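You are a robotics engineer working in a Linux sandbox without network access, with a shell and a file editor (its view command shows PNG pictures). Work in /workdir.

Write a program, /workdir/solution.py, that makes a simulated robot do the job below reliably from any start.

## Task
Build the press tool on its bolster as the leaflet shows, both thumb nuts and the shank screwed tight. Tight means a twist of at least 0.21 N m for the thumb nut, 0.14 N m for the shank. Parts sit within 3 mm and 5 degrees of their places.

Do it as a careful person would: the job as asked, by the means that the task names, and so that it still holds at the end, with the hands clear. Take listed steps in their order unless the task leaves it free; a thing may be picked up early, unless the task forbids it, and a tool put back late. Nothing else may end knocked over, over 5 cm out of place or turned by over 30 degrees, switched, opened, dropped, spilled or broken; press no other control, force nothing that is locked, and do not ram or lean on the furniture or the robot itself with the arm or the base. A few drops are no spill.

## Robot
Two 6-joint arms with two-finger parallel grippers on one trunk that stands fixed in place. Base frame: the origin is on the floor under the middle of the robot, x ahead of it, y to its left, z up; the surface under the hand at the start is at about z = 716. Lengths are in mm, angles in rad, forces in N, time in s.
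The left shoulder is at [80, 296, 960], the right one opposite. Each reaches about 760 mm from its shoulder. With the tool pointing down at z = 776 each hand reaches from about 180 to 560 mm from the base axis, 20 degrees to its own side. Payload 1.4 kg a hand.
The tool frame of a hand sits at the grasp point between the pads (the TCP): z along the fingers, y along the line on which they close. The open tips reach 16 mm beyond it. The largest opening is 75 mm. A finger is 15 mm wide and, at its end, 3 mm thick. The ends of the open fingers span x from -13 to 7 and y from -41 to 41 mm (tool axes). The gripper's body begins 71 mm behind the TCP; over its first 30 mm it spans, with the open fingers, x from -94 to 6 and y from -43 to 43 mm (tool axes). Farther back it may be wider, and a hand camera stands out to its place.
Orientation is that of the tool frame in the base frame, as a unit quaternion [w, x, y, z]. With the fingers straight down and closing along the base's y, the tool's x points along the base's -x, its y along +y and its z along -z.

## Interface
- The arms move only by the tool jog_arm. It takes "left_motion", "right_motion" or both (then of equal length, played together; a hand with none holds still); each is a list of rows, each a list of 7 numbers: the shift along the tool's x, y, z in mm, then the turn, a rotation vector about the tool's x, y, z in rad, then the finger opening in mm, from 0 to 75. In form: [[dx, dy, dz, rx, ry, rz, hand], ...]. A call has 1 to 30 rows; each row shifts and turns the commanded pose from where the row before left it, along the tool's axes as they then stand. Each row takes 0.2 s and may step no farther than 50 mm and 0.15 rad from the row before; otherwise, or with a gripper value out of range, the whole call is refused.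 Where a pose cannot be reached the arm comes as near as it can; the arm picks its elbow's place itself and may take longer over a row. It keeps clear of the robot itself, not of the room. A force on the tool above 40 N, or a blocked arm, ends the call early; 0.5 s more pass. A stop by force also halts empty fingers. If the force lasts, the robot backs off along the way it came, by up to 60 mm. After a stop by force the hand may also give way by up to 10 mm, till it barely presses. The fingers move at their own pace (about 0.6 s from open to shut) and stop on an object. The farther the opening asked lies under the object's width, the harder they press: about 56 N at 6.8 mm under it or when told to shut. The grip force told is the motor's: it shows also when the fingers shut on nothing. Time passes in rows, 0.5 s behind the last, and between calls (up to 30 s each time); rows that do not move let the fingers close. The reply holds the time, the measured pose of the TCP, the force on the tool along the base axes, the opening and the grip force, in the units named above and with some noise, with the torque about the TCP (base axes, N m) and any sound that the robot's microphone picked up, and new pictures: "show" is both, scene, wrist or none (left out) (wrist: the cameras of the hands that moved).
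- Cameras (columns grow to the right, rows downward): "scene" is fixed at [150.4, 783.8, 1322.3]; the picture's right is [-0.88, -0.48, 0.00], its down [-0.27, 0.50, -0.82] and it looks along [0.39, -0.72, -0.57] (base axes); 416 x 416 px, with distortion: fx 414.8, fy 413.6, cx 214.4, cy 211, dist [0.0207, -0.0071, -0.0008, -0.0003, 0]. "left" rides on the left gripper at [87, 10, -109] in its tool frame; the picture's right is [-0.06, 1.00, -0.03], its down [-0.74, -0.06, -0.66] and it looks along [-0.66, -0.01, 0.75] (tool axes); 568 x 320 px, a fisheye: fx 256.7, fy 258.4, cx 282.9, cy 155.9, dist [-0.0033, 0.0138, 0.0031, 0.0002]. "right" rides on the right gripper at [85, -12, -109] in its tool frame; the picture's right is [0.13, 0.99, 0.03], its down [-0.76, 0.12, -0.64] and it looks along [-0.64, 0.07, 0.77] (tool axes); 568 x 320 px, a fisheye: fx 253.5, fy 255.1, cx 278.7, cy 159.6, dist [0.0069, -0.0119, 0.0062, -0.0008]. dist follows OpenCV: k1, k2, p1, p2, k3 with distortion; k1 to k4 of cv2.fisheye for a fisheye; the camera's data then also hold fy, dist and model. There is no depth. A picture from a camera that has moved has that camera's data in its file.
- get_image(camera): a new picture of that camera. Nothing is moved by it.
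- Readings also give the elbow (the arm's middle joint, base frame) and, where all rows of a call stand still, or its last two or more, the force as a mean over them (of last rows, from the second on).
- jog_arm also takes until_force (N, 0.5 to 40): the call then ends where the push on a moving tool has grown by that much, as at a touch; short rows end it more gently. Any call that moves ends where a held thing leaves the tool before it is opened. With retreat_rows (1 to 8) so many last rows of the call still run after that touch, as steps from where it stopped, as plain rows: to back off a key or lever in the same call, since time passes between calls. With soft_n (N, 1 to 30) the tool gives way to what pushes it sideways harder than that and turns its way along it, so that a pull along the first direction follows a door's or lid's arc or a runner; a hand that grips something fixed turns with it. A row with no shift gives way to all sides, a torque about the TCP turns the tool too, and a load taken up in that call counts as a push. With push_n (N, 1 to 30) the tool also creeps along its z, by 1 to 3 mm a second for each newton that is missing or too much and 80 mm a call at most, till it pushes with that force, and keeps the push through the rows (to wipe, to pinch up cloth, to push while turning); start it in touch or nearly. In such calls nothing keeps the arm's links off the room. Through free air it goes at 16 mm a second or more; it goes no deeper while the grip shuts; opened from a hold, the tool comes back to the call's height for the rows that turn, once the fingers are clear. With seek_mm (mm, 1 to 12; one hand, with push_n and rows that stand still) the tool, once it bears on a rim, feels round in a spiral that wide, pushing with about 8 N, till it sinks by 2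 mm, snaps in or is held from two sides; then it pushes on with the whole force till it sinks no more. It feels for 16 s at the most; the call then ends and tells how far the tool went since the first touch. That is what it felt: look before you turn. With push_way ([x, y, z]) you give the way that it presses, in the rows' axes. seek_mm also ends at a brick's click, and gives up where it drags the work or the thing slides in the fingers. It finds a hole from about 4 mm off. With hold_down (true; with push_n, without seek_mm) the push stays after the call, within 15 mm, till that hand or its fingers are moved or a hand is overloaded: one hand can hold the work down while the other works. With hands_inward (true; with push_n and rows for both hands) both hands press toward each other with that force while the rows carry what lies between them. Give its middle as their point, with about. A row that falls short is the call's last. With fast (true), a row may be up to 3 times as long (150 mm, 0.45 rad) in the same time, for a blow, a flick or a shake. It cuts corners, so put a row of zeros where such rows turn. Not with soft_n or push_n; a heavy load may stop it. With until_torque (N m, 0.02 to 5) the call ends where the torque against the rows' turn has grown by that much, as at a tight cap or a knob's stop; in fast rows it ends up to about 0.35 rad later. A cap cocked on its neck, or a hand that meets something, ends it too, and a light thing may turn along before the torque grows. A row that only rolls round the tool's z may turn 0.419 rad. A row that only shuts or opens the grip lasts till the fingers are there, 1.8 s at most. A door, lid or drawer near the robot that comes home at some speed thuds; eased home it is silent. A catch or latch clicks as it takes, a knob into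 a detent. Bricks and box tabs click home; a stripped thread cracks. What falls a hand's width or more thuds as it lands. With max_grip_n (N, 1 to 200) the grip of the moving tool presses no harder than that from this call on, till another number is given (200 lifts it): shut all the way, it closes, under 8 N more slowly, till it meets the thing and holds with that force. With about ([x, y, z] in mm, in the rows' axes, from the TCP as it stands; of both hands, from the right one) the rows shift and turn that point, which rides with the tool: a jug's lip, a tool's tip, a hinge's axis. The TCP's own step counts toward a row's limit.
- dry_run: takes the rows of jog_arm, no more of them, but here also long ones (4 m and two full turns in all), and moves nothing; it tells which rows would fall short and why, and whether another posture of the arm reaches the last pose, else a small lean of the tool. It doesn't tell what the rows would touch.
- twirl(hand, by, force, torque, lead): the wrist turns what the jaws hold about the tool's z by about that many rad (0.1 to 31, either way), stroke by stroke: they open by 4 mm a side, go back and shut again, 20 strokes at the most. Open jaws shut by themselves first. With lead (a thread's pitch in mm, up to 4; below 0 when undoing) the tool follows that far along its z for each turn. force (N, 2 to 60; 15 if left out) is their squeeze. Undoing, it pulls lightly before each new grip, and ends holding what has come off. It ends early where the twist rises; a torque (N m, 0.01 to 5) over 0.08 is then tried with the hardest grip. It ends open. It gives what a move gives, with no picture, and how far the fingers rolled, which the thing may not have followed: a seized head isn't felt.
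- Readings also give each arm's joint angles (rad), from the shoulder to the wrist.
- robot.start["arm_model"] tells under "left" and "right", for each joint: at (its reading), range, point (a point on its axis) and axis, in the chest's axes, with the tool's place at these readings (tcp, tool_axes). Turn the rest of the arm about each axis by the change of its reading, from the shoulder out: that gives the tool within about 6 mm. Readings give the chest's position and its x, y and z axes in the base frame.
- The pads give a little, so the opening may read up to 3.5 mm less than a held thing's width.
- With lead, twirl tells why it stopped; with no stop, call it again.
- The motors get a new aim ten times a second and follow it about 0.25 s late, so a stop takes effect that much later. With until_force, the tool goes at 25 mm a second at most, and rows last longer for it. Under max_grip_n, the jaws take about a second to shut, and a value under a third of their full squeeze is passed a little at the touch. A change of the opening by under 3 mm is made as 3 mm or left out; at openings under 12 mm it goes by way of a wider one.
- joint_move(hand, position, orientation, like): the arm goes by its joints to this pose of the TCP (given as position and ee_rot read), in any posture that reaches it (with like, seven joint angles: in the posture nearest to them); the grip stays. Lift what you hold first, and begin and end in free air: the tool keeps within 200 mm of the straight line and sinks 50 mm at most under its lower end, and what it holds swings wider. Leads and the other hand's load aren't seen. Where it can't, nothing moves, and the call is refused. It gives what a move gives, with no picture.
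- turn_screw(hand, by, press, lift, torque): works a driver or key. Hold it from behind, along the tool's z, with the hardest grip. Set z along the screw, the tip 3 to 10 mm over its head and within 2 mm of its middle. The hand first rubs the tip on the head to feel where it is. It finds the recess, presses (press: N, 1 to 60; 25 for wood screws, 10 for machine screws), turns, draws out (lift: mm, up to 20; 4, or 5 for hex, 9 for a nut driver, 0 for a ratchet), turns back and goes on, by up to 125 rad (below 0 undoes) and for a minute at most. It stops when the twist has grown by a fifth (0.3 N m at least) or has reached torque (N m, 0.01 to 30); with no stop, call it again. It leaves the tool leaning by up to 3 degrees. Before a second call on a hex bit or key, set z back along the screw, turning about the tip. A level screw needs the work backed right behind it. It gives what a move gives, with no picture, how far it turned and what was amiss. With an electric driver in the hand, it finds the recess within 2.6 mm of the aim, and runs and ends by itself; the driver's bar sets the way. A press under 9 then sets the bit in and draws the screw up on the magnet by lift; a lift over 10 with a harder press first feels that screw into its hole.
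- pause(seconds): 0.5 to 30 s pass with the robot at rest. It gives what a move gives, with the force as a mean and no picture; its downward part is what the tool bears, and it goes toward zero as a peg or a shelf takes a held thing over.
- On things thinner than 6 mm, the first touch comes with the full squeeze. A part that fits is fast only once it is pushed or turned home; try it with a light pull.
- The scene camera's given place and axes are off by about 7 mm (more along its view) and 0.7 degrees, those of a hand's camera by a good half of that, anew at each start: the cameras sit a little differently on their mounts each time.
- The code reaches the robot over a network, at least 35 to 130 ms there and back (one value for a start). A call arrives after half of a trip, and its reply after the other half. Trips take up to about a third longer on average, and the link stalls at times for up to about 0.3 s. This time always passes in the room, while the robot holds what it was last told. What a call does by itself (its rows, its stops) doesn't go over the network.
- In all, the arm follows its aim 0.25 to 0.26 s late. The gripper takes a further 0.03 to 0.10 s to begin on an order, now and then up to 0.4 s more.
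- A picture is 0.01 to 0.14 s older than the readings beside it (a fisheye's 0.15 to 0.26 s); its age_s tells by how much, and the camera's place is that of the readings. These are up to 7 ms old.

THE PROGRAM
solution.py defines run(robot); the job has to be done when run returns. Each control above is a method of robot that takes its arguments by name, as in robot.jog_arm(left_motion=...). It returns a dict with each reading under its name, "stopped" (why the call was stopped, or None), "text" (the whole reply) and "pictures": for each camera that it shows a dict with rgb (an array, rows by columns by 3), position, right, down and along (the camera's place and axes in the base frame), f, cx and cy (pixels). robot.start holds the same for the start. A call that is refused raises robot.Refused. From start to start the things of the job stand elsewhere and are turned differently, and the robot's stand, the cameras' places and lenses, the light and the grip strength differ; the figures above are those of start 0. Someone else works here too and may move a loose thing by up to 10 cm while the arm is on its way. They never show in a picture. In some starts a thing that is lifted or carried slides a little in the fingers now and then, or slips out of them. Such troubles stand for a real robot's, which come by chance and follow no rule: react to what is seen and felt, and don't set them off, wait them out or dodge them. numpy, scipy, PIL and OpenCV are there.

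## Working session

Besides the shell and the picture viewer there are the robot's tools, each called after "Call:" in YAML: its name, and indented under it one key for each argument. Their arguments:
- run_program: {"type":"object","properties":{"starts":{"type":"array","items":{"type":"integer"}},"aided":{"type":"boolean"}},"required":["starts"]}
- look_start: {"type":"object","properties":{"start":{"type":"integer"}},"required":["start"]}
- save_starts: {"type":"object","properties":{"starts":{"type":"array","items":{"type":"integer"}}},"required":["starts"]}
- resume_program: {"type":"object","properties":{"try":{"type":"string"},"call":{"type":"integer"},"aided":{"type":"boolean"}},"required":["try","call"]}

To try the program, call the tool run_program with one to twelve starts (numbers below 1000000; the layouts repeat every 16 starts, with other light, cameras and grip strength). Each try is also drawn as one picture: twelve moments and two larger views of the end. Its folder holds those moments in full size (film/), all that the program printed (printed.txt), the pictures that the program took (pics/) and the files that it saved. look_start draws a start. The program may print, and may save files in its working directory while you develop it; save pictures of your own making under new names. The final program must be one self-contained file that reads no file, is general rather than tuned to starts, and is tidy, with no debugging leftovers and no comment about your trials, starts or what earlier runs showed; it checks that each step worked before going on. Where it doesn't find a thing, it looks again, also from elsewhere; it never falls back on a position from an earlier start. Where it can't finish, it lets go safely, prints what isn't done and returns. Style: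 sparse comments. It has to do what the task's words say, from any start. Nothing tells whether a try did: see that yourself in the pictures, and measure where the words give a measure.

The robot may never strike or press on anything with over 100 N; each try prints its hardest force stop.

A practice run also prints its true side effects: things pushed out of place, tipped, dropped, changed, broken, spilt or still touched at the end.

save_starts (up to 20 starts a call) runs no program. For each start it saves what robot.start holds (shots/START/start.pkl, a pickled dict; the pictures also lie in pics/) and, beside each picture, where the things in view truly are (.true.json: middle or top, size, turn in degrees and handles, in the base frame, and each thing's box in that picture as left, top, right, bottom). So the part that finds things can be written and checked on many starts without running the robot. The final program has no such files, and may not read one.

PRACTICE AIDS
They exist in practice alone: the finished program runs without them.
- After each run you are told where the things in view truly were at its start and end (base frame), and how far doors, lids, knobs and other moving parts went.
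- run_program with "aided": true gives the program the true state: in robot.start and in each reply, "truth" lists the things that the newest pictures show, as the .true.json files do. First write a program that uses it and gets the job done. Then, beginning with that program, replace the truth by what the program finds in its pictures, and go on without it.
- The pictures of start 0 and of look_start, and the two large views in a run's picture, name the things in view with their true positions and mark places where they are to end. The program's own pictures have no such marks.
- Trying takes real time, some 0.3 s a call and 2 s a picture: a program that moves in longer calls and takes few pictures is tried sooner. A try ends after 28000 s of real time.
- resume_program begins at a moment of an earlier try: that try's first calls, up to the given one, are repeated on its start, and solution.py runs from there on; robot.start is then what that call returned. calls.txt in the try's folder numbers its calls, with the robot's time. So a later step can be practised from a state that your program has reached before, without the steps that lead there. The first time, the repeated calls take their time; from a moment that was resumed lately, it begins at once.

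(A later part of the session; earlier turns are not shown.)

```bash
cd /workdir && cat src/f_bench.py src/c_model.py
```

```text
# ---------------------------------------------------------------- what is on the bench

CELL = 3.0
CELLS = np.dstack(np.meshgrid(np.arange(90, 870, CELL), np.arange(-690, 690, CELL), [0], indexing="ij"))
ON_BENCH = [2, 2, 0, 0, 0, 0.06]
ANYHOW = [2, 2, 2, 0.08, 0.08, 0.08]
LEANS = [(0, 0), (1, 0), (0.5, 0.2), (0.5, -0.2), (0.9, 0.4), (0.9, -0.4)]  # share of a ledge's height, and slope
LYING_TURNS = np.add.outer([0, np.pi], np.linspace(-0.5, 0.5, 11)).ravel()
LEAFLET_LEAN = 0.44


def cells_of(points):
    return tuple(((points - CELLS[0, 0])[..., :2] / CELL).round().astype(int).clip(0, np.array(CELLS.shape[:2]) - 1).T)


def poll(shots, colour, points):
    """The share of the pictures that show a colour at each point."""
    votes, voices = 0.0, 0.03
    for shot in shots:
        pixels, rays = shot.pixels(points), shot.eye - points
        seen = shot.sample(pixels, shot.open_pixels).clip(0, 1) * (norm(rays) < 620)
        weight = seen * abs(rays[..., 2]) * 250 ** 2 / norm(rays) ** 3
        votes, voices = votes + weight * shot.shows(colour, pixels), voices + weight
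    return (votes / voices).astype(np.float32)


def best_yaws(yaws, merit):
    """For each cell, the highest merit over the yaws, and the yaw that has it."""
    best, chosen = -np.inf, 0.0
    for yaw in yaws:
        merits = merit(yaw)
        best, chosen = np.maximum(merits, best), np.where(merits > best, yaw, chosen)
    return best, chosen


def likeness(part, shots, yaws, ground=CELLS):
    """For each cell, how far the colours suggest that the part lies there, and at which of the yaws."""
    def merit(yaw):
        inner, outer = part.coloured(around @ rot(yaw * Z))[0], abs(shadow.distance(around @ rot(yaw * Z)) - 11) < 4
        return cv2.filter2D(votes, -1, inner / max(inner.sum(), 1) - outer / outer.sum())

    steps = np.arange(-int(norm(part.skin[:, :2]).max() / CELL) - 5, 0) * CELL
    steps = np.concatenate([steps, [0], -steps[::-1]])
    around = corners(steps, steps, [0]).reshape(len(steps), -1, 3)
    votes = poll(shots, part.cue, ground + part.coloured(around)[1] * Z)
    shadow = Solid(np.vstack([part.solids[0].points * [1, 1, 0] + z * Z for z in (-1, 1)]))
    return best_yaws(yaws, merit)


def peaks(heights, count, least):
    heights = blur(heights.astype(np.float32), 0.6)
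    rows, cols = np.nonzero((heights == cv2.dilate(heights, np.ones((9, 9)))) & (heights > least))
    return sorted(zip(rows, cols), key=lambda cell: -heights[cell])[:count]


def nearest_views(shots, point, count=6):
    framing = [shot for shot in shots if shot.sees(point + 15 * spokes(4)).any() and norm(shot.eye - point) < 620]
    return sorted(framing, key=lambda shot: norm(shot.eye - point))[:count]


class Bench:
    """The knots, the leaflet and the parts, as far as they are known."""

    def __init__(self, shots):
        self.marks = calibrate(shots)
        self.parts, self.built, self.missed = [], [], []
        self.resize(0.97)
        self.leaflet = self.find_leaflet(shots)
        patches = ndimage.label(ndimage.binary_opening(poll(shots, "wood", CELLS) > 0.5, np.ones((7, 7))))[0]
        wood = cv2.findNonZero((patches == 1 + np.bincount(patches.ravel())[1:].argmax()).astype(np.uint8))
        top = cv2.fillConvexPoly(np.zeros(patches.shape, np.uint8), cv2.convexHull(wood), 1)
        self.margin = ndimage.distance_transform_edt(top) * CELL
        plates = [part for name in list(KINDS)[:5] for _, part in self.candidates(name, shots)[:1]]
        fits = [fit_pose([part], nearest_views(shots, part.centre, 8), [], ON_BENCH + [0.04],
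                         reaches=(4, 3, 2, 1.5, 1.5)) for part in plates]
        self.resize(self.size * (1 + np.median([x[6] for x, share in fits if share > 0.7] or [0])))

    def resize(self, size):
        self.size = size
        self.shapes = {name: Shape(kind, size) for name, kind in KINDS.items()}

    def new(self, name, T):
        return Part(name, self.shapes[name], T)

    def named(self, name):
        return [part for part in self.parts if part.name == name]

    def missing(self):
        return [name for name, kind in KINDS.items() if len(self.named(name)) < kind.count]

    def only(self, parts):
        bench = copy.copy(self)
        bench.parts = parts
        return bench

    def loose(self, part):
        return self.group(part)[0].name not in ("bolster", "rack")

    def forget(self, part):
        self.parts.remove(part)
        self.missed.append(part)

    def doubts(self, part):
        """How often such a part has been missed at this place."""
        return sum(p.name == part.name and norm(p.centre - part.centre) < 6 for p in self.missed)

    def find_leaflet(self, shots):
        """A wedge behind the straight edge where bench wood meets leaning paper."""
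        paper, wood = poll(shots, "grey", CELLS), poll(shots, "wood", CELLS)
        shape = Shape(Kind(1, "grey", [(40, 330, 0, 2)], [], []), 1.0).solids[0]
        steps = np.arange(-60, 61) * CELL
        around = corners(steps, steps, [1]).reshape(len(steps), -1, 3)
        best = -1.0, None
        for yaw in np.arange(-0.6, 0.6, 0.025):
            behind, before = (shape.distance(around @ rot(yaw * Z) + d * X) < 0 for d in (-20, 20))
            merit = (cv2.filter2D(paper - wood, -1, behind / behind.sum(), borderType=cv2.BORDER_CONSTANT)
                     + cv2.filter2D(wood, -1, before / before.sum(), borderType=cv2.BORDER_CONSTANT)
                     - CELLS[..., 0] / 2000)
            if merit.max() > best[0]:
                best = merit.max(), frame(CELLS.reshape(-1, 3)[merit.argmax()], rot(yaw * Z))
        face = best[1] @ frame(R=rot(LEAFLET_LEAN * Y))
        across = np.arange(-360, 361, CELL)
        strip = carry(face, corners([0], across, range(6, 40, 3))).reshape(len(across), -1, 3)
        gain = np.cumsum((poll(shots, "grey", strip) - poll(shots, "wood", strip) * 0.7 - 0.1).mean(1))
        ends = across[gain[across < -165].argmin()] - 8, across[across > 165][gain[across > 165].argmax()] + 8
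        return Solid(np.vstack([carry(face, corners([-3], ends, (0, 340))), carry(best[1], corners([190], ends, [0]))]))

    def evidence(self, part, views):
        """How surely pictures show the part where it is thought to be; None if it is out of sight."""
        others = [p for p in self.parts if p is not part]
        grid = corners(*(np.linspace(a.min(), a.max(), 12)[1:-1] for a in part.solids[0].points.T[:2]), [0])
        on_top, level = part.coloured(grid)
        spots, votes = grid[on_top] + level * Z, []
        for view in views:
            seen = view.sees(spots, [solid for p in others for solid in p.solids])
            if seen.sum() > 0.4 * len(seen):
                votes.append(view.shows(part.colour, view.pixels(spots[seen])[None]).mean())
        return best_shift([part], views, others, 0)[0] * min(1.0, 0.3 + np.mean(votes)) if votes else None

    def settle(self, parts, views, radius, turns=(0,), ledge=0.0):
        """Moves parts as one to where they show best, within radius, by one of the turns, and maybe onto a ledge."""
        others, centre = [p for p in self.parts if p not in parts], parts[0].solids[0].centre
        steps = 32 * np.arange(-(radius // 32), radius // 32 + 1)
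        motions = [nudged(np.eye(4), jump, turn * Z, centre)
                   @ nudged(np.eye(4), lift * ledge * Z, slope * cross(Z, parts[0].T[:3, 2]), centre)
                   for jump in corners(steps, steps, [0]) for turn in turns
                   for lift, slope in (LEANS if ledge else LEANS[:1])]
        tried = [best_shift([p.at(motion @ p.T) for p in parts], views, others, min(radius, 16)) for motion in motions]
        ranked = [frame(tried[k][1]) @ motions[k] for k in np.argsort([-merit for merit, _ in tried])]
        move_all(parts, next((m for m in ranked if not ledge or self.vacant(parts[0].at(m @ parts[0].T))), ranked[0]))
        return fit_pose(parts, views, others, ANYHOW if ledge else ON_BENCH, frame(parts[0].centre))[1]

    def group(self, part):
        """The part with all that moves along with it, the carrier first."""
        racks = [[rack] + [p for p in self.parts if p.shape.round and rack.distance(p.T[:3, 3]) < 0]
                 for rack in self.named("rack")]
        return next(list(parts) for parts in (self.built, *racks, [part]) if part in parts)

    def align(self, shot, parts, spread):
        """Moves the shot so that it shows the parts where they are thought to be; returns how well they fit."""
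        before = parts[0].T
        _, share = DEV.fit = fit_pose(parts, [shot], self.parts, spread)
        motion = before @ inv(parts[0].T)
        move_all(parts, motion)
        if share > 0.4:
            shot.move(motion)
        note("  align", len(parts), DEV.fit[0][:6] * [1, 1, 1, 1e3, 1e3, 1e3], share)
        return share

    def register(self, shot, slack=1.0):
        """Finds where a picture was taken from, by the knots and the parts around."""
        few = locate(shot, self.marks, slack) < 6
        note("  look", few, shot.wobble * [1, 1, 1, 1e3, 1e3, 1e3])
        near = [p for p in self.parts if (few or not p.shape.round) and p not in (shot.arm.held, shot.arm.partner.held)
                and norm(p.centre - shot.eye) < 400 and shot.sees(p.skin).mean() > 0.15]
        near.sort(key=lambda p: norm(p.centre - shot.tool[:3, 3]))
        firm = [p for p in near if not p.shape.round or p in self.built]
        if firm and few:
            (here, _), (there, shift) = (best_shift(near, [shot], self.parts, radius, 1, 40) for radius in (0, 14))
            if there > max(0.25, here + 0.1):
                note("!! coarse", here, there, shift)
                shot.move(frame(-shift))
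        if firm:
            self.align(shot, firm, WOBBLE * (2.5 if few else 1))
        return shot

    def ground(self):
        """The cells, raised onto the plates and the rack."""
        ground = CELLS.copy()
        for block in (part.solids[0] for part in self.parts if not part.shape.round):
            under = block.distance(CELLS + block.centre[2] * Z) < 0
            ground[under, 2] = ground[under, 2].clip(block.points[:, 2].max())
        return ground

    def holes(self, shape):
        """(rack, pose against it, depth) for the rack's empty holes in which such a part can stand."""
        for rack in self.named("rack") * shape.round:
            for x, y, diameter, floor, top in rack.shape.bores:
                *_, width, _, length = shape.rounds[-1]
                depth = min(length, top - floor)
                pose = frame([x, y, top - depth])
                spot = (rack.T @ pose)[:2, 3]
                if 1 < diameter - width < 3 and all(norm(p.centre[:2] - spot) > 15 for p in self.parts):
                    yield rack, pose, depth

    def candidates(self, name, shots, any_face=False, area=True):
        """(evidence, part) for the places in an area of cells where such a part may lie, the likeliest first."""
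        shape, ground, found = self.shapes[name], self.ground(), []
        for face, odds in zip((1, 0, 2) if name == "shank" else (0, 1, 2), (1.0, 0.9, 0.8)[:3 if any_face else 1]):
            rest = shape.rests[face]
            on_end = abs(rest[2, 2]) > 0.9
            yaws = [0.0] if shape.round and on_end else np.arange(0, np.pi * (2 - on_end), 0.2 if shape.round else 0.06)
            turns = [0] if len(yaws) == 1 else [-0.03, 0, 0.03] if on_end else LYING_TURNS
            heights, chosen = likeness(self.new(name, rest), shots, yaws, ground if shape.round else CELLS)
            heights *= np.minimum(1, self.margin / 18) * area
            for cell in peaks(heights, 5 + 7 * (len(yaws) == 1), 0.15):
                part = self.new(name, frame(CELLS[cell], rot(chosen[cell] * Z)) @ rest)
                views = nearest_views(shots, part.centre)
                ledge = ground[..., 2][cells_of(part.skin)].max() * shape.round
                if views and self.vacant(part.at(nudged(part.T, ledge * Z)), 6):
                    self.settle([part], views, 6, turns, ledge)
                    weight = (1 if on_end else heights[cell] / heights.max()) * odds * 0.7 ** self.doubts(part)
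                    found.append((weight * (self.evidence(part, views) or 0.0), part))
        places = [(rack.T @ pose, 2.5) for rack, pose, _ in self.holes(shape) if any_face]
        for T, weight in places + [(p.T, 1.5) for p in self.missed[-1:] if p.name == name and p.skin[:, 2].min() > 2]:
            part = self.new(name, T)
            views = nearest_views(shots, part.centre)
            fit_pose([part], views, self.parts, [0.7, 0.7, 0, 0.03, 0.03, 0])
            found.append((weight * 0.7 ** self.doubts(part) * (self.evidence(part, views) or 0.0), part))
        return sorted(found, key=lambda entry: -entry[0])

    def vacant(self, part, overlap=2.5):
        hosts = [rack for rack, pose, _ in self.holes(part.shape) if norm(offset(rack.T @ pose, part.T)[:3]) < 4]
        hosts += self.built * self.doubts(part)
        return (self.leaflet.distance(part.centre) > 0
                and all(part.gap_to(p) > -overlap for p in self.parts if p not in hosts))

    def find_rack(self, shots):
        """The rack shows by the bright tops of the pins that stand in it."""
        slots = [(name, np.array([x, -RACK_ROW, RACK_FLOOR]) * self.size) for name, x in RACK_SLOTS]
        tops = {name: cv2.dilate(likeness(self.new(name, frame(p * Z)), shots, [0.0])[0], np.ones((3, 3)))
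                for name, p in slots[1:3]}
        heights, chosen = best_yaws(np.arange(0, 2 * np.pi, 0.04), lambda yaw: sum(
            np.roll(tops[name].clip(0, 0.6), -(rot(yaw * Z) @ p / CELL).round().astype(int)[:2], (0, 1))
            for name, p in slots))
        for cell in peaks(heights * (self.margin > 35), 12, 0.5):
            T = frame(CELLS[cell], rot(chosen[cell] * Z))
            parts = [self.new("rack", T)] + [self.new(name, T @ frame(p)) for name, p in slots]
            if self.settle(parts, nearest_views(shots, T[:3, 3] + 40 * Z, 8), 6, (-0.04, 0, 0.04)) > 0.55:
                self.parts += parts
                return

    def find(self, shots, least, any_face, area=True):
        """Adds the missing parts for which the shots give at least this much evidence."""
        if "rack" in self.missing():
            self.find_rack(shots)
        for large in (True, False):
            views = [shot.without(self.parts) for shot in shots]
            found = [entry for name in self.missing() if name != "rack" and self.shapes[name].round != large
                     for entry in self.candidates(name, views, any_face, area)]
            for evidence, part in sorted(found, key=lambda entry: -entry[0]):
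                note("cand", part.name, round(evidence, 2), part.centre.round(), evidence > least and part.name in self.missing() and self.vacant(part), self.vacant(part))
                if evidence > least and part.name in self.missing() and self.vacant(part):
                    self.parts.append(part)


# ---------------------------------------------------------------- the arm's model

JOINTS = [0, 1, 3, 4, 5, 6]
MIDWAY = np.array([0, 0.5, 1.5, 1.1, 1.57, 0])
FRICTION = np.array([7, 28, 17, 13, 14, 14]) * 1e-3  # how far a joint trails its command
STIFFNESS = np.array([80, 80, 80, 10, 10, 10]) * 1e3  # N mm / rad
BENCH_HEIGHT = 720.0
TIP = 15.5
WRIST = np.array([-44, 0, -166.3])
SHOULDER_OFFSET, UPPER_ARM, FOREARM, WRIST_LINK, STRAIGHT_ELBOW = 20.0, 264.0, 252.2, 74.0, 0.24

# Rows: joint offset, give under weight, give under drive, gear error, slack, base pose, flange pose, stretch,
# and a shift of the tool that holds as far as no joint has to turn by more than TAKE_UP for it.
TAKE_UP = 0.17
ERROR_MEAN = 1e-3 * np.array([[0, 10, 0, 0, 0, 0], [0, 0, 1, 6.9, 3.2, 0], [-0.4, -1.9, -0.8, -1.1, -1.1, -1.1],
                              [0, 11, 6.5, 4.5, 2.5, -2], [2.2, 0, 0, 2.3, 2, 2.1], [0, 0, -3e3, 0, -17, 0],
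                              [0, 0, 0, 1.4, -2.9, 0], [-2, 0, 0, 0, 0, 0], [0] * 6])
ERROR_SPREAD = 1e-3 * np.array([[25, 20, 20, 50, 35, 50], [0.1, 1.5, 2.5, 3, 2.5, 0.1], [0.3] * 6, [3, 8, 8, 6, 5, 2],
                                [0.6] * 6, [2e3, 2e3, 12e3, 10, 10, 1], [3e3, 3e3, 5e3, 8, 8, 8], [6, 2, 2, 3, 4, 2],
                                [14e3, 8e3, 8e3, 1, 1, 1]])

# A finger's outline as its camera sees it, with y counted from the pad.
FINGER_OUTLINE = np.array([[-40.8, 0, -34.3], [-8.3, 0, 14.5], [4.8, 0, 15.1], [7.3, 1.85, 12.0],
                           [7.3, 6.6, -14.8], [6.9, 19.2, -44.0], [8.5, 22.8, -57.3]])
FINGER = [[(x, y, TIP) for x in (-8.5, 6) for y in (0, 2.5)] + [(x, y, -15) for x in (-28, 7) for y in (0, 7)],
          [(x, y, -15) for x in (-28, 7) for y in (0, 7)]
          + [(7, 20, -44), (-48, 14, -44), *corners((-62, 8), (0, 23), (-58, -71))],
          corners((-94, -60), (0, 12), (-58, -71))]

# Balls that cover the arm: (link, share of its length, offset, radius), (x, y, z, radius), and one for the camera.
LINK_BALLS = np.array([[1, 0.5, 0, 45], [1, 0.75, 0, 45], [2, 0, 0, 51], [2, 0.17, 45, 45], [2, 0.34, 43, 46],
                       [2, 0.5, 37, 40], [2, 0.67, 24, 40], [2, 0.84, 17, 47], [3, 0, -4, 54], [3, 1, 27, 40]])
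HAND_BALLS = np.array([[-49, 0, -158, 24], [-39, 0, -112, 38], [-74, 18, -75, 24], [-74, -18, -75, 24],
                       [-10, 22, -69, 18], [-10, -22, -69, 18], [-34, 0, -34, 17], [-6, 0, -28, 17],
                       [1, 0, 12, 5], [47, 0, -126, 4]])
BALL_RADII = np.array([*LINK_BALLS[:, 3], *HAND_BALLS[:, 3], 12])
FINGERS = {side: [Solid(np.array(points) * [1, side, 1]) for points in FINGER] for side in (1, -1)}


def camera_pose(picture):
    return frame(picture["position"], rot(rotvec(np.array([picture[k] for k in ("right", "down", "along")]).T)))


class ArmModel:
    """Where the tool is read to be, and where it truly is, for given motor angles."""

    def __init__(self, side, start):
        given = start["arm_model"][side]
        chest = np.array(start["chest position"]) - BENCH_HEIGHT * Z
        self.side = side
        self.zero = np.array(given["at"])[JOINTS]
        self.limits = np.array(given["range"])[JOINTS].T
        self.pivots = np.array(given["point"])[JOINTS] + chest
        self.axes = unit(np.array(given["axis"])[JOINTS])
        self.home = frame(given["tcp"] + chest, rot(rotvec(np.array(given["tool_axes"]).T)))
        self.mount = inv(self.home) @ frame(-BENCH_HEIGHT * Z) @ camera_pose(start["pictures"][side])
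        self.base = self.pivots[0] * [1, 1, 0]
        self.error = ERROR_MEAN.copy()
        self.error_cov = np.diag(ERROR_SPREAD.ravel() ** 2)
        self.bias = np.zeros(6)
        self.white = np.ones(3)
        eye = self.mount[:3, 3]
        self.housing = [Solid(corners((-94, 10), (-43, 43), (-66, -101))),
                        Solid(corners((-90, -10), (-34, 34), (-101, -200)))]
        self.camera = [Solid(corners((-14, 14), (-14, 14), (-28, 0))).at(self.mount),
                       Solid(corners((-12, eye[0] + 8), (eye[1] - 8, eye[1] + 8), (eye[2] - 22, eye[2] - 3)))]

    def chain(self, q):
        """The tool's pose as read, its Jacobian and the joints' places."""
        R, t = np.eye(3), np.zeros(3)
        axes, pivots = np.empty((2, 6, 3))
        for i, (axis, pivot, angle) in enumerate(zip(self.axes, self.pivots, q - self.zero)):
            axes[i], pivots[i] = R @ axis, R @ pivot + t
            R = R @ rot(axis * angle)
            t = pivots[i] - R @ pivot
        T = frame(t, R) @ self.home
        return T, np.vstack([cross(axes, T[:3, 3] - pivots).T, axes.T]), pivots

    def weight(self, q):
        """The torque that the arm's own weight puts on each joint, in N m."""
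        T, J, pivots = self.chain(q)
        centres = np.vstack([(pivots[1:4] + pivots[2:5]) / 2, pivots[5] + 30 * T[:3, 2]])
        borne = np.array([1.5, 1.0, 0.5, 1.1]) * (np.array([1, 2, 3, 5]) >= np.arange(6)[:, None])
        levers = borne @ centres - borne.sum(1)[:, None] * pivots
        return 9.81e-3 * (cross(levers, -Z) * J[3:].T).sum(1)

    def error_terms(self, q, lead):
        weight = self.weight(q)
        slack = np.tanh((weight - 1e-3 * STIFFNESS * lead) / 0.12)
        return np.array([np.ones(6), weight, lead / FRICTION, q - MIDWAY, slack])

    def take_up(self, q):
        """The turns of the joints that shift the tool, and their slopes by that shift."""
        slopes = inv(self.chain(q)[1])
        turns = slopes @ self.error[8]
        k = abs(turns).argmax()
        if abs(turns[k]) < TAKE_UP:
            return turns, slopes
        share = TAKE_UP / abs(turns[k])
        return share * turns, share * (slopes - np.outer(turns, slopes[k]) / turns[k])

    def true_pose(self, q, lead=0.0, slopes=False):
        """The tool's true pose; lead is how far the joints' commands are ahead of them."""
        terms, (turns, by_shift) = self.error_terms(q, lead), self.take_up(q)
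        T, J, pivots = self.chain(q + turns + (self.error[:5] * terms).sum(0))
        base, flange, stretch = self.error[5:8]
        by_stretch = np.kron(np.eye(6, 3), (T[:3, 3] - self.base - 300 * X)[:2])
        T = nudged(T, base[:3] + by_stretch[:3] @ stretch, base[3:], pivots[0]) @ frame(flange[:3], rot(flange[3:]))
        if not slopes:
            return nudged(T, self.bias[:3], self.bias[3:])
        by_base = np.eye(6)
        by_base[:3, 3:] = cross(np.eye(3), T[:3, 3] - pivots[0]).T
        by_flange = np.kron(np.eye(2), T[:3, :3])
        return T, np.hstack([*(J * term for term in terms), by_base, by_flange, by_stretch, J @ by_shift])

    def postures(self, T):
        """Rough joint angles for any number of tool poses, in closed form."""
        T = nudged(np.eye(4), -self.error[5, :3], -self.error[5, 3:], self.pivots[0]) @ T
        q = self.ideal_postures(T)
        turns = q - self.ideal_postures(frame(-self.error[8, :3]) @ T)
        return q - self.error[0] - turns / np.maximum(1, abs(turns).max(-1, keepdims=True) / TAKE_UP)

    def ideal_postures(self, T):
        wrist = T[..., :3, :3] @ (WRIST - self.error[6, :3]) + T[..., :3, 3] - self.base
        out, way = unit(wrist * [1, 1, 0]), self.axes[0, 2]
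        across = np.einsum("...i,...ij->j...", cross(Z, out), T[..., :3, :3])
        pitch = np.arctan2((out * T[..., :3, 2]).sum(-1), T[..., 2, 2]) % (2 * np.pi)
        span = (wrist[..., 2] - self.pivots[1, 2] + 1j * (norm(wrist[..., :2]) - SHOULDER_OFFSET)
                - WRIST_LINK * np.exp(1j * pitch))
        bend = np.arccos(((abs(span) ** 2 - UPPER_ARM ** 2 - FOREARM ** 2) / (2 * UPPER_ARM * FOREARM)).clip(-1, 1))
        shoulder, elbow = np.angle(span / (UPPER_ARM + FOREARM * np.exp(1j * bend))), bend + STRAIGHT_ELBOW
        return np.stack([way * np.arctan2(out[..., 1], out[..., 0]), shoulder, elbow, pitch - shoulder - elbow,
                         np.arccos(way * across[2].clip(-1, 1)), way * np.arctan2(*across[:2])], -1)

    def solve(self, T, lead=0.0):
        """Motor angles that truly put the tool at T."""
        q, scale = self.postures(T), np.array([1, 1, 1, 250, 250, 250])
        for _ in range(15):
            q[2] = max(q[2], STRAIGHT_ELBOW + 0.1)
            miss = offset(self.true_pose(q, lead), T) * scale
            if norm(miss) < 0.05:
                return q
            J = self.chain(q + self.take_up(q)[0] / 2)[1] * scale[:, None]
            q += solve(J.T @ J + 4 * np.eye(6), J.T @ miss).clip(-0.3, 0.3)
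        raise Trouble(f"the {self.side} arm cannot reach that far")

    def leeway(self, q):
        """How far the nearest joint is from its limit, or the elbow from nearly straight."""
        return np.minimum(np.minimum(q - self.limits[0], self.limits[1] - q).min(-1), q[..., 2] - STRAIGHT_ELBOW - 0.22)

    def hand(self, gap):
        return [solid.at(frame(side * gap / 2 * Y)) for side in (1, -1) for solid in FINGERS[side]] + self.housing

    def balls(self, q):
        """Centres of the balls that cover the arm, as the robot reads it."""
        T, _, pivots = self.chain(q)
        links = LINK_BALLS[:, 0].astype(int)
        along = pivots[links + 1] - pivots[links]
        outward = unit(cross(along, cross(Z, pivots[1] - pivots[0])))
        return np.vstack([pivots[links] + LINK_BALLS[:, 1:2] * along + LINK_BALLS[:, 2:3] * outward,
                          carry(T, HAND_BALLS[:, :3]), carry(T @ self.mount, [3, 2, -16])])

    def fit_mount(self, pictures):
        """Corrects the camera's place and colour cast by the fingers in (picture, opening) pairs."""
        def outline(gap, guess, x):
            ends = [(FINGER_OUTLINE + (gap + 0.4 + x[6]) / 2 * Y) * [1, side, 1] for side in (1, -1)]
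            lines = [segment(a, b, 2.2) for e in ends for a, b in list(zip(e, e[1:]))[0 if gap > 30 else 2:]]
            points, tangents = (np.vstack(column) for column in zip(*lines))
            return carry(nudged(np.eye(4), guess + x[:3], x[3:6], self.mount[:3, 3]), points), tangents

        def fit(guess):
            x, share = fit_outlines(
                lambda x: [(view, *outline(gap, guess, x), lambda y, gap=gap: outline(gap, guess, y)[0])
                           for view, gap in views],
                [4, 3, 4, 0.005, 0.005, 0.005, 0.3], (14, 10, 7, 5, 3, 2, 2, 1.5))
            return share, nudged(np.eye(4), guess + x[:3], x[3:6], self.mount[:3, 3])

        views = [(View(picture, self.mount), gap) for picture, gap in pictures]
        fits = [fit(guess) for guess in sorted(corners((0, -6, 6), (0, -5, 5, -10, 10), (0, -8, 8)), key=norm)]
        best = max(share for share, _ in fits)
        note("MOUNT", best, fits[0][0])
        if best < 0.5:
            raise Trouble(f"the {self.side} camera does not make out its fingers")
        self.mount = inv(next(motion for share, motion in fits if share > best - 0.03)) @ self.mount
        face = corners([7], (-12, -9, 9, 12), (-40, -45, -50))
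        grey = np.median([view.sample(view.pixels(face + np.sign(face) * gap / 2 * Y)[None])
                          for view, gap in ((View(p, self.mount), gap) for p, gap in pictures)], (1, 2)).sum(0)
        self.white = grey / grey.mean()
```

```bash
cd /workdir && cat src/e_parts.py; grep -n "def \|^class" src/b_view.py src/a_geom.py; sed -n '/^def route/,/^def lookout/p' src/h_plan.py | tail -16
```

```text
# ---------------------------------------------------------------- the parts

def row(*items):
    """(x, diameter, bottom, top) items, mirrored along a plate's middle line."""
    return [(side * x, 0, *rest) for x, *rest in items for side in ((1, -1) if x else (1,))]


# Sizes hold for a set of size 1. The first block or round is the piece that has the colour.
Kind = namedtuple("Kind", "count colour blocks rounds bores bevel", defaults=[0.0])
DOWEL_X, PILLAR_X, PUNCH_X = 38, 68, 19
RACK_SLOTS = [("dowel", -78), ("dowel", -26), ("pillar", 26), ("pillar", 78)]
RACK_ROW, RACK_FLOOR = 28, 4
STEEL, ALUMINIUM = 75e-6, 27e-6  # N / mm^3
KINDS = {
    "bolster": Kind(1, "grey", [(184, 90, 0, 22)], [], row((PILLAR_X, 16.4, 4, 22), (DOWEL_X, 10.4, 4, 22))),
    "punch plate": Kind(1, "blue", [(176, 48, 0, 14)], row((DOWEL_X, 7.8, 14, 48)),
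                        row((PILLAR_X, 23.6, 0, 14), (PUNCH_X, 8.2, 0, 14), (0, 12.2, 0, 14)), 0.8),
    "die plate": Kind(1, "grey", [(104, 48, 0, 14)], [],
                      row((DOWEL_X, 10.6, 0, 14), (PUNCH_X, 8.5, 0, 14), (0, 12.5, 0, 14))),
    "stripper plate": Kind(1, "red", [(104, 48, 0, 10)], [],
                           row((DOWEL_X, 10.6, 0, 10), (PUNCH_X, 9.5, 0, 10), (0, 13.5, 0, 10))),
    "head plate": Kind(1, "black", [(100, 48, 0, 12)], [], row((DOWEL_X, 8.9, 0, 12), (0, 10.1, 0, 12))),
    "spring": Kind(2, "green", [], row((0, 27, 0, 44)), row((0, 18.8, 0, 43)), 1.5),
    "bush": Kind(2, "gold", [], row((0, 22.6, 5.5, 19.5), (0, 17.5, 19.5, 24), (0, 30.2, 0, 5.5)),
                 row((0, 16.2, 0, 24)), 0.7),
    "spacer": Kind(2, "gold", [], row((0, 22, 0, 10)), row((0, 10.6, 0, 10)), 0.8),
    "thumb nut": Kind(2, "grey", [], row((0, 27.5, 4.8, 15.6), (0, 18.5, 0, 4.8)), row((0, 8.9, 0, 15.6)), 0.8),
    "thin punch": Kind(2, "black", [], row((0, 13.8, 38, 48), (0, 7.8, 0, 38)), []),
    "thick punch": Kind(1, "black", [], row((0, 17.8, 38, 48), (0, 11.8, 0, 38)), []),
    "shank": Kind(1, "grey", [], row((0, 24.8, 10, 54.2), (0, 24.7, 26, 32), (0, 9.3, 0, 10)), [], (1.4, 0, 0.7)),
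    "dowel": Kind(2, "grey", [], row((0, 9.8, 0, 58)), [], 1.0),
    "pillar": Kind(2, "grey", [], row((0, 15.8, 0, 100)), [], 1.0),
    "rack": Kind(1, "wood", [(204, 100, 0, 24)], [],
                 [(x, side * RACK_ROW, bore, RACK_FLOOR, 24)
                  for side, bores in ((1, (12, 10, 14, 10)), (-1, (12, 12, 18, 18)))
                  for (_, x), bore in zip(RACK_SLOTS, bores)]),
}


class Shape:
    """A part's form, standing on z = 0, made of blocks (length, width, bottom, top) and
    of rounds and bores (x, y, diameter, bottom, top)."""

    def __init__(self, kind, size):
        self.blocks = np.reshape(kind.blocks, (-1, 4)) * size
        self.rounds = np.reshape(kind.rounds, (-1, 5)) * size
        self.bores = np.reshape(kind.bores, (-1, 5)) * size
        self.solids, lines, skin = [], [], []
        for length, width, *levels in self.blocks:
            ends = corners((-length / 2, length / 2), (-width / 2, width / 2), levels)
            self.solids.append(Solid(ends))
            lines += [segment(a, b, 4) for a, b in itertools.combinations(ends, 2) if (a != b).sum() == 1]
            skin.append(corners(*(np.linspace(-a / 2, a / 2, int(a / 5)) for a in (length, width)), levels[1:]))
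        for x, y, diameter, *levels in self.rounds:
            rim = spokes(16) * diameter / 2 + [x, y, 0]
            self.solids.append(Solid(np.vstack([rim + z * Z for z in levels])))
            skin += [rim + z * Z for z in np.linspace(*levels, int(np.ptp(levels) / 7 + 2))]
        circles = [(x, y, diameter, z) for x, y, diameter, *levels in self.bores for z in levels]
        inset = 0.5 if len(self.bores) == 1 else 1.0
        for (x, y, diameter, bottom, top), bevel in zip(self.rounds, np.resize(kind.bevel, len(self.rounds))):
            circles += [(x, y, diameter - bevel, bottom + bevel / 2),
                        (x, y, diameter - 2 * inset * bevel, top - (1 - inset) * bevel)]
        for x, y, diameter, z in circles:
            out = spokes(int(8 + diameter))
            lines.append((out * diameter / 2 + [x, y, z], cross(Z, out)))
        self.points, self.tangents = (np.vstack(column) for column in zip(*lines))
        self.skin = np.vstack(skin + [self.points] * len(self.blocks))
        self.height = self.points[:, 2].max()
        self.sag = min(14, self.height / 4)  # room that is left under it, as it may slide in the fingers
        self.round = not len(self.blocks)
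        self.width = self.rounds[0, 2] if self.round else self.blocks[0, 1]
        volume = (sum(length * width * (top - bottom) for length, width, bottom, top in self.blocks)
                  + sum(sign * np.pi / 4 * diameter ** 2 * (top - bottom)
                        for sign, items in ((1, self.rounds), (-1, self.bores)) for *_, diameter, bottom, top in items))
        self.weight = volume * (ALUMINIUM if kind.colour in ("red", "blue") else STEEL)

    def outline(self, eye):
        """Points on the edges that show from eye, and their directions."""
        lines = [(self.points, self.tangents)]
        for x, y, diameter, bottom, top in self.rounds:
            to_eye = eye[:2] - [x, y]
            for sign in (1, -1):
                side = spokes(1, heading(to_eye) + sign * np.arccos(min(1, diameter / 2 / norm(to_eye))))[0]
                lines.append(segment(*(side * diameter / 2 + [x, y, z] for z in (bottom, top)), 3.5))
        points, tangents = (np.vstack(column) for column in zip(*lines))
        shown = ~np.any([solid.hides(eye, points + 0.8 * unit(eye - points), -0.05) for solid in self.solids], 0)
        return points[shown], tangents[shown]

    @cached_property
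    def rests(self):
        """The poses in which it can lie on the bench: upright, on its side and upside down."""
        hull = Solid(np.vstack([solid.points for solid in self.solids]))
        sides = hull.planes[abs(hull.planes[:, 2]) < 0.5]
        side = sides[np.argmax(sides[:, :3] @ hull.centre + sides[:, 3]), :3]
        down = np.array([norm(side[:2]), 0, side[2]]) if self.round else side
        turns = np.eye(3), rot(unit(cross(down, -Z)) * np.arccos(-down[2])), rot(np.pi * X)
        return [frame([*-(R @ hull.centre)[:2], -(hull.points @ R[2]).min()], R) for R in turns]


class Part:
    def __init__(self, name, shape, T):
        self.name, self.shape, self.colour = name, shape, KINDS[name].colour
        self.cue = "gleam" if self.colour == "gold" else self.colour
        self.put(T)

    def put(self, T):
        self.T = T
        self.solids = [solid.at(T) for solid in self.shape.solids]
        self.skin = carry(T, self.shape.skin)
        self.centre = carry(T, self.shape.height / 2 * Z)
        self.lying = self.shape.round and abs(T[2, 2]) < 0.8

    def at(self, T):
        return Part(self.name, self.shape, T)

    def distance(self, points):
        return np.min([solid.distance(points) for solid in self.solids], 0)

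    def gap_to(self, other):
        if norm(self.centre - other.centre) > 240:
            return np.inf
        return min(self.distance(other.skin).min(), other.distance(self.skin).min())

    def outline(self, view, others):
        points, tangents = self.shape.outline(carry(inv(self.T), view.eye))
        points, tangents = carry(self.T, points), tangents @ self.T[:3, :3].T
        seen = view.sees(points + 0.8 * unit(view.eye - points), [s for p in others if p is not self for s in p.solids])
        return points[seen], tangents[seen]

    def rims(self, view, others):
        """The outline without the edges that run along the part's axis."""
        points, tangents = self.outline(view, others)
        across = abs(tangents @ self.T[:3, 2]) < 0.9
        return points[across], tangents[across]

    def ending(self, view, others, shifts):
        """For a plain round part: how clearly its sides stop at its top, and its top at its sides, for each shift."""
        if len(self.solids) > 1 or not self.shape.round:
            return 0.0
        aside = np.outer([-1, 1], unit(cross(Z, view.eye - self.centre))) * self.shape.width
        merits = -max(0, view.agreement(*self.rims(view, others), aside + 2 * unit(aside)).min())
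        for sign in (1, -1):
            middles = carry(self.T, np.outer(self.shape.height - sign * np.arange(1.5, 5), Z))
            points = (middles[:, None] + aside / 2).reshape(-1, 3)
            points = points[view.sees(points)]
            merits = merits + 2 * sign * view.agreement(points, Z, shifts).clip(0)
        return merits

    def tint(self, view, others):
        """The share of its coloured piece that shows in that colour, unless it is bare metal."""
        if self.colour in ("grey", "gold"):
            return 0.0
        solid = self.solids[0]
        points = self.skin[abs(solid.distance(self.skin)) < 0.5] * 0.92 + 0.08 * solid.centre
        seen = view.sees(points + 2.5 * unit(view.eye - points), [s for p in others if p is not self for s in p.solids])
        return view.shows(self.colour, view.pixels(points[seen])[None]).mean() if seen.sum() > 3 else 0.0

    def stripe(self, view, others, shifts):
        """How far its colour runs along its axis and stops at its ends, for each shift."""
        points = carry(self.T, np.outer(np.arange(-10, self.shape.height + 10, 0.7), Z))
        beyond = self.distance(points) > 0
        seen = view.sees(points, [s for p in others if p is not self for s in p.solids])
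        seen &= (~beyond | view.sees(points, self.solids)) & (abs(unit(points - view.eye) @ self.T[:3, 2]) < 0.8)
        return (abs(view.shows(self.colour, view.pixels(points + shifts[:, None])) - beyond) - 0.7) @ seen

    def coloured(self, points):
        """Which of the points, seen from above, are on its coloured top; and that top's height."""
        level = self.solids[0].points[:, 2].max() - 1.5
        local = carry(inv(self.T), points * [1, 1, 0] + level * Z)
        on_top = self.shape.solids[0].distance(local) < 0
        for x, y, diameter, *_ in self.shape.bores:
            on_top &= norm(local[..., :2] - [x, y]) > diameter / 2
        return on_top, level


def move_all(parts, motion):
    for part in parts:
        part.put(motion @ part.T)


def joint_outline(parts, view, others):
    return [np.vstack(column) for column in zip(*(part.outline(view, {*parts, *others}) for part in parts))]


def best_shift(parts, views, others, radius, step=2.0, count=10):
    """The level shift within radius at which parts agree best with the pictures, and how well.

    count blank points are added to the outline, so that a short one counts for less.
    """
    steps = np.arange(-int(radius / step), int(radius / step) + 1) * step
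    shifts, total = corners(steps, steps, [0]), np.zeros(len(steps) ** 2)
    for view in views:
        points, tangents = joint_outline(parts, view, others)
        total, count = total + view.agreement(points, tangents, shifts), count + len(points)
        total += sum(part.stripe(view, others, shifts) for part in parts if part.lying and part.colour == "grey")
    best = np.argmax(total - 0.7 * norm(shifts))
    return total[best] / count, shifts[best]


def fit_pose(parts, views, others, spread, axes=None, reaches=(3, 2, 1.5, 1.5)):
    """Moves parts as one onto the pictures' edges; spread is for shifts, turns (along axes) and size.

    Returns the correction and the share of the outline that fits.
    """
    axes = frame(parts[0].T[:3, 3]) if axes is None else axes
    poses = [part.T for part in parts]

    def motion(x):
        return axes @ frame(x[:3], rot(x[3:6])) @ inv(axes)

    def outlines(x):
        for part, T in zip(parts, poses):
            part.put(motion(x) @ T)
        for view in views:
            points, tangents = joint_outline(parts, view, others)
            local = carry(inv(motion(x) @ axes), points)
            model = partial(lambda local, y: carry(motion(y) @ axes, local * (1 + y[6])), local)
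            yield view, model(x), tangents, model

    x, share = fit_outlines(outlines, np.maximum(np.append(spread, 0)[:7], 1e-5), reaches)
    for part, T in zip(parts, poses):
        part.put(motion(x) @ T)
    return x, share


src/b_view.py:3:def blur(image, sigma):
src/b_view.py:7:class View:
src/b_view.py:10:    def __init__(self, picture, T, blockers=(), white=1.0):
src/b_view.py:19:    def eye(self):
src/b_view.py:22:    def stretch(self, angle):
src/b_view.py:25:    def pixels(self, points):
src/b_view.py:31:    def on_level(self, pixels, z=0.0):
src/b_view.py:39:    def inside(self, pixels, margin=3):
src/b_view.py:44:    def sees(self, points, others=()):
src/b_view.py:55:    def sample(self, pixels, image=None):
src/b_view.py:60:    def beside(self, solids):
src/b_view.py:69:    def open_pixels(self):
src/b_view.py:76:    def colours(self):
src/b_view.py:94:    def grain(self):
src/b_view.py:101:    def without_edges(self, outlines):
src/b_view.py:110:    def without(self, parts):
src/b_view.py:119:    def shows(self, colour, pixels):
src/b_view.py:122:    def agreement(self, points, tangents, shifts, weights=1.0):
src/b_view.py:130:    def plan(self, corner, shape, z=0.0, step=1.0):
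src/b_view.py:138:    def normals(self, points, tangents):
src/b_view.py:143:    def edges(self, pixels, normals, reach):
src/b_view.py:161:def fit_outlines(outlines, spread, reaches=(4, 3, 2, 1.5, 1.5)):
src/a_geom.py:22:class Trouble(Exception):
src/a_geom.py:26:class Failure(Exception):
src/a_geom.py:32:def norm(v):
src/a_geom.py:36:def unit(v):
src/a_geom.py:40:def cross(a, b):
src/a_geom.py:44:def wrap(angle, period=2 * np.pi):
src/a_geom.py:48:def rot(v):
src/a_geom.py:52:def rotvec(R):
src/a_geom.py:56:def quat_matrix(q):
src/a_geom.py:61:def frame(p=(0, 0, 0), R=np.eye(3)):
src/a_geom.py:67:def carry(T, points):
src/a_geom.py:71:def nudged(T, shift=(0, 0, 0), turn=(0, 0, 0), about=None):
src/a_geom.py:78:def offset(A, B):
src/a_geom.py:83:def heading(v):
src/a_geom.py:87:def spokes(count, start=0.0):
src/a_geom.py:92:def segment(a, b, step):
src/a_geom.py:99:def corners(xs, ys, zs):
src/a_geom.py:103:class Solid:
src/a_geom.py:106:    def __init__(self, points, planes=None):
src/a_geom.py:112:    def at(self, T):
src/a_geom.py:116:    def distance(self, points):
src/a_geom.py:119:    def hides(self, eye, points, grow=0.0):
        across = np.linspace(up[0], down[0], int(length / 16) + 2)
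        room = allowance + min(apart(arm, q, arm.partner.q) for q in [*up, *across[::2], *down])
        for q in across[::-1]:
            room = min(room, travel_room(bench, arm, q)) if room > best[0] else room
        if room > best[0]:
            slowing = [down[0] + (up[0] - down[0]) * left / length for left in (26, 8) if length > 2 * left]
            best = room + 0.5, up[-2::-1] + up[:-1][:1] + slowing + down
            note("  route", level - low, level - high, room)
        if room > 20:
            break
    if best[1] is None:
        raise Trouble("there is no free way")
    return best[1]


def lookout(bench, arm, part, work):
```

```bash
cd /workdir/exp && cat t52.py; cat off.py | head -40; cat ed.py par.sh res.py; cat ../lg; cat v1.py
```

```text
# kinematic walk through the job: routes, lookouts
from t20 import *
S={}
def follow(self,path,rest=0,**k):
    for a,b in zip([self.q,*path],path):
        for q in np.linspace(a,b,2+int(abs(b-a).max()/0.1))[1:]:
            S['body']=min(S['body'],trunk_room(self,q));S['arm']=min(S['arm'],apart(self,q,self.partner.q))
        S['len']+=abs(b-a).max()
    self.q=path[-1].copy();self.command=self.q.copy()
Arm.follow=follow;Arm.sync=lambda s:None;Arm.reach=lambda s,*a,**k:0
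off.look=lambda *a,**k:None
def go(bench,arm,T,tag):
    try: travel(bench,arm,T)
    except Trouble: S['out'].append('NOWAY-'+tag);arm.q=arm.solve(T);arm.command=arm.q.copy()
for s in map(int,sys.argv[1:]):
    arms,bench=fake(s);t=time.time();S.update(body=99,arm=99,len=0,out=[]);out=S['out'];L.clear()
    for step in STEPS:
        for x in step.places:
            goal=goal_of(bench,step,x);n=step.name[:3]+step.name[-1]
            part=min([p for p in bench.named(step.name) if p not in bench.built],key=lambda p:norm(p.T[:3,3]-goal.T[:3,3]))
            for legs in range(5):
                stops=next(filter(None,next_moves(bench,arms,part,goal)),None)
                if not stops: out.append('FAIL-'+n);break
                a,b=stops;w=a.arm;p=a.part;p.put(a.seat.T)
                try: make_room(bench,w)
                except Trouble: out.append('NOROOM-'+n);w.partner.q=w.partner.postures(w.partner.parking)
                w.opening=a.opening;T=p.T@a.tool
                go(bench,w,nudged(T,detour(w,T,14+max(0,p.solids[0].points[:,2].max()-carry(T,TIP*Z)[2]))),'pick'+n)
                w.follow([w.solve(T)]);w.opening=0;w.gap=p.shape.width;w.held=p;w.grasp=inv(a.tool)
                withdraw(w,30);top=max(b.seat.mouths,default=0)+14+p.shape.sag
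                w.grasp=inv(b.tool)
                go(bench,w,nudged(b.seat.T,top*Z)@b.tool,'put'+n);p.put(nudged(b.seat.T,top*Z))
                if b.seat.mouths:
                    post=lookout(bench,w.partner,p,[w.q,w.postures(b.seat.T@b.tool)])
                    if post is None: out.append('NOLOOK-'+n)
                    else:
                        if L[-1][2]>2.4: out.append(f'look{n}{L[-1][2]:.1f}')
                        w.partner.opening=0;go(bench,w.partner,post,'look'+n);w.partner.gap=0
                w.follow([w.solve(nudged(b.seat.T,b.lift*Z)@b.tool)]);p.put(b.seat.T);w.gap=w.opening=min(b.opening,w.gap+12)
                cov=p.skin[:,2].max()-carry(w.pose,TIP*Z)[2];w.held=None;w.grasp=np.eye(4);withdraw(w,14+max(0,cov))
                if S['body']<-2 or S['arm']<-5: out.append(f"{n}:b{S['body']:.0f}a{S['arm']:.0f}");S.update(body=99,arm=99)
                if b.seat is goal: break
            if legs: out.append(f'{n}x{legs+1}')
            part.put(goal.T);bench.built.append(part)
            if step.thread:
                try:
                    C=Screwing(bench,arms,part,goal,step.thread);make_room(bench,C.arm);C.arm.opening=C.opening;go(bench,C.arm,C.pose(C.tools[0],40),'screw'+n)
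                except (Failure,Trouble): out.append('[NOSCREW]')
                part.put(goal.T@frame(-step.thread.length*Z))
    print(s%16,round(time.time()-t),'s len',round(S['len']),'lined',sum(l[0]=='  lined up' for l in L),*out,flush=True)
# offline helpers: load sources, build calibrated surveys
import pickle,glob,sys,time,json,os
sys.path.insert(0,'/workdir/exp')
from mont import mont
for f in sorted(glob.glob('/workdir/src/[a-z]_*.py')): exec(compile(open(f).read(),f,'exec'))
np.set_printoptions(precision=2,suppress=True,linewidth=200)
def readq(arm,o):
    q=np.array(o[arm.side+'_joint angles'])[JOINTS];T,J,_=arm.chain(q)
    w=np.array([10,10,10,1e3,1e3,1e3]);m=offset(T,frame(o[arm.side+'_position']-BENCH_HEIGHT*Z,quat_matrix(o[arm.side+'_ee_rot'])))*w;J=J*w[:,None]
    return q+np.linalg.solve(J.T@J+1e6*np.eye(6),J.T@m)
def load_survey(s,fresh=False):
    fn=f'/workdir/exp/cache/s{s}.pkl'
    if os.path.exists(fn) and not fresh: return pickle.load(open(fn,'rb'))
    log=pickle.load(open(f'/workdir/runs/006_start{s}/log.pkl','rb'));st=log[0][2];shots=[];arms=[]
    for h in('left','right'):
        arm=ArmModel(h,st);V=[];arms.append(arm)
        for n,k,o in log:
            if 'left_position' in o: last=o
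            if n=='get_image' and k['camera']==h: V.append((o['pictures'][h],last))
        assert arm.fit_mount([(V[i][0],V[i][1][h+'_finger_gap']) for i in(2,3,7,8,9)])
        for p,o in V:
            if o[h+'_finger_gap']<5:
                q=readq(arm,o);shots.append(Shot(p,arm,q,o['qc'][h]-q,0))
    marks=calibrate(shots)
    os.makedirs('/workdir/exp/cache',exist_ok=True)
    r=(arms,shots,marks,st['truth']);pickle.dump(r,open(fn,'wb'));return r
def u8(a,g=1.): return (255*(np.clip(a,0,255)/255)**g).astype(np.uint8)[...,::-1].copy()
def note(*a): pass
def mosaic(shots,b,step=1.6,z=8):
    xs=np.arange(110,860,step);ys=np.arange(-680,680,step);g=corners(xs,ys,[z]).reshape(len(xs),len(ys),3);t=0;n=1e-9
    for v in shots:
        px=v.pixels(g);r=v.eye-g;w=v.sample(px,v.open_pixels).clip(0,1).round()*(r[...,2]/norm(r))**8*(200/norm(r))**2
        t=t+w[...,None]*v.sample(px);n=n+w[...,None]
    im=u8(t/n,0.8)
    P=lambda p:((p[:,[1,0]]-[ys[0],xs[0]])/step).round().astype(np.int32)
    for p in b.parts:
        cv2.polylines(im,[cv2.convexHull(P(p.skin+4*unit(p.skin-p.centre)))],True,(255,0,255),1)
    cv2.polylines(im,[cv2.convexHull(P(b.leaflet.points))],True,(0,255,255),1)
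    for c in cv2.findContours((b.margin>0).astype(np.uint8),cv2.RETR_LIST,cv2.CHAIN_APPROX_NONE)[0]:
        cv2.polylines(im,[P(CELLS[c[:,0,1],c[:,0,0]])],True,(255,255,0),1)
import glob
def sub(key,*pairs):
    f=glob.glob(f'/workdir/src/{key}_*.py')[0];s=open(f).read()
    for a,b in zip(pairs[::2],pairs[1::2]):
        if '…' in a:
            p,q=a.split('…');assert s.count(p)==1,(s.count(p),p);i=s.index(p);j=s.index(q,i+len(p)) if q else len(s)
            s=s[:i]+b+s[j:]
        else:
            assert s.count(a)==1,(s.count(a),a);s=s.replace(a,b)
    open(f,'w').write(s)
#!/bin/bash
# par.sh script args... : splits args over two processes
export OMP_NUM_THREADS=1; s=$1; shift; n=$(( ($# + 1) / 2 ))
python $s "${@:1:$n}" > /tmp/a.txt 2>&1 & python $s "${@:$((n+1))}" > /tmp/b.txt 2>&1; wait; cat /tmp/a.txt /tmp/b.txt | sed 's/np.float64//g' | tr -d "'" | cut -c1-${W:-260}
def resumed(robot):
    job=undump(STATE,robot)
    job.arms[0].partner, job.arms[1].partner = job.arms[::-1]
    job.bench.resize(job.bench.size)
    for p in job.bench.parts:
        p.shape=job.bench.shapes[p.name];p.put(p.T)
    for arm in job.arms:
        arm.read(robot.start)
    if hasattr(job,'tasks'): job.tasks=[(a,next(s for s in STEPS if s.name==t.name),x) for a,t,x in job.tasks]
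    return job
def experiment(robot):
    job=resumed(robot)
    try: job.build()
    except Failure as why: note("FAILURE",why);print("FAILURE",why)
    job.retire()
#!/bin/bash
/workdir/sq < /workdir/runs/$1/log.txt
# usage: v1.py mm size files... : raw + overlay of sight/grip/seen dumps (all shots)
exec(open('/workdir/exp/off.py').read())
mm,size=int(sys.argv[1]),int(sys.argv[2]);ims=[]
for f in sys.argv[3:]:
    d=undump(open(f,'rb').read());shots,parts,part=d[:3]
    body=list(d[3].body) if len(d)>3 else []
    ps=[part]+[p for p in body if p is not part]
    for shot in (shots if isinstance(shots,list) else [shots])[int(os.environ.get('W',0)):]:
        c=part.T[:3,3]+float(os.environ.get('UP',5))*Z;r=mm*256/norm(shot.eye-c)
        for q in ([],ps):
            ims.append(cv2.resize(overlay(shot,q,size/2/r,c,r,cols=[(0,255,255)]+[(255,0,255)]*30),(size,size))[::-1,::-1])
cv2.imwrite('/workdir/pics/v1.png',np.vstack([np.hstack(ims[0::2]),np.hstack(ims[1::2])]) if len(ims)>2 else np.hstack(ims))
```

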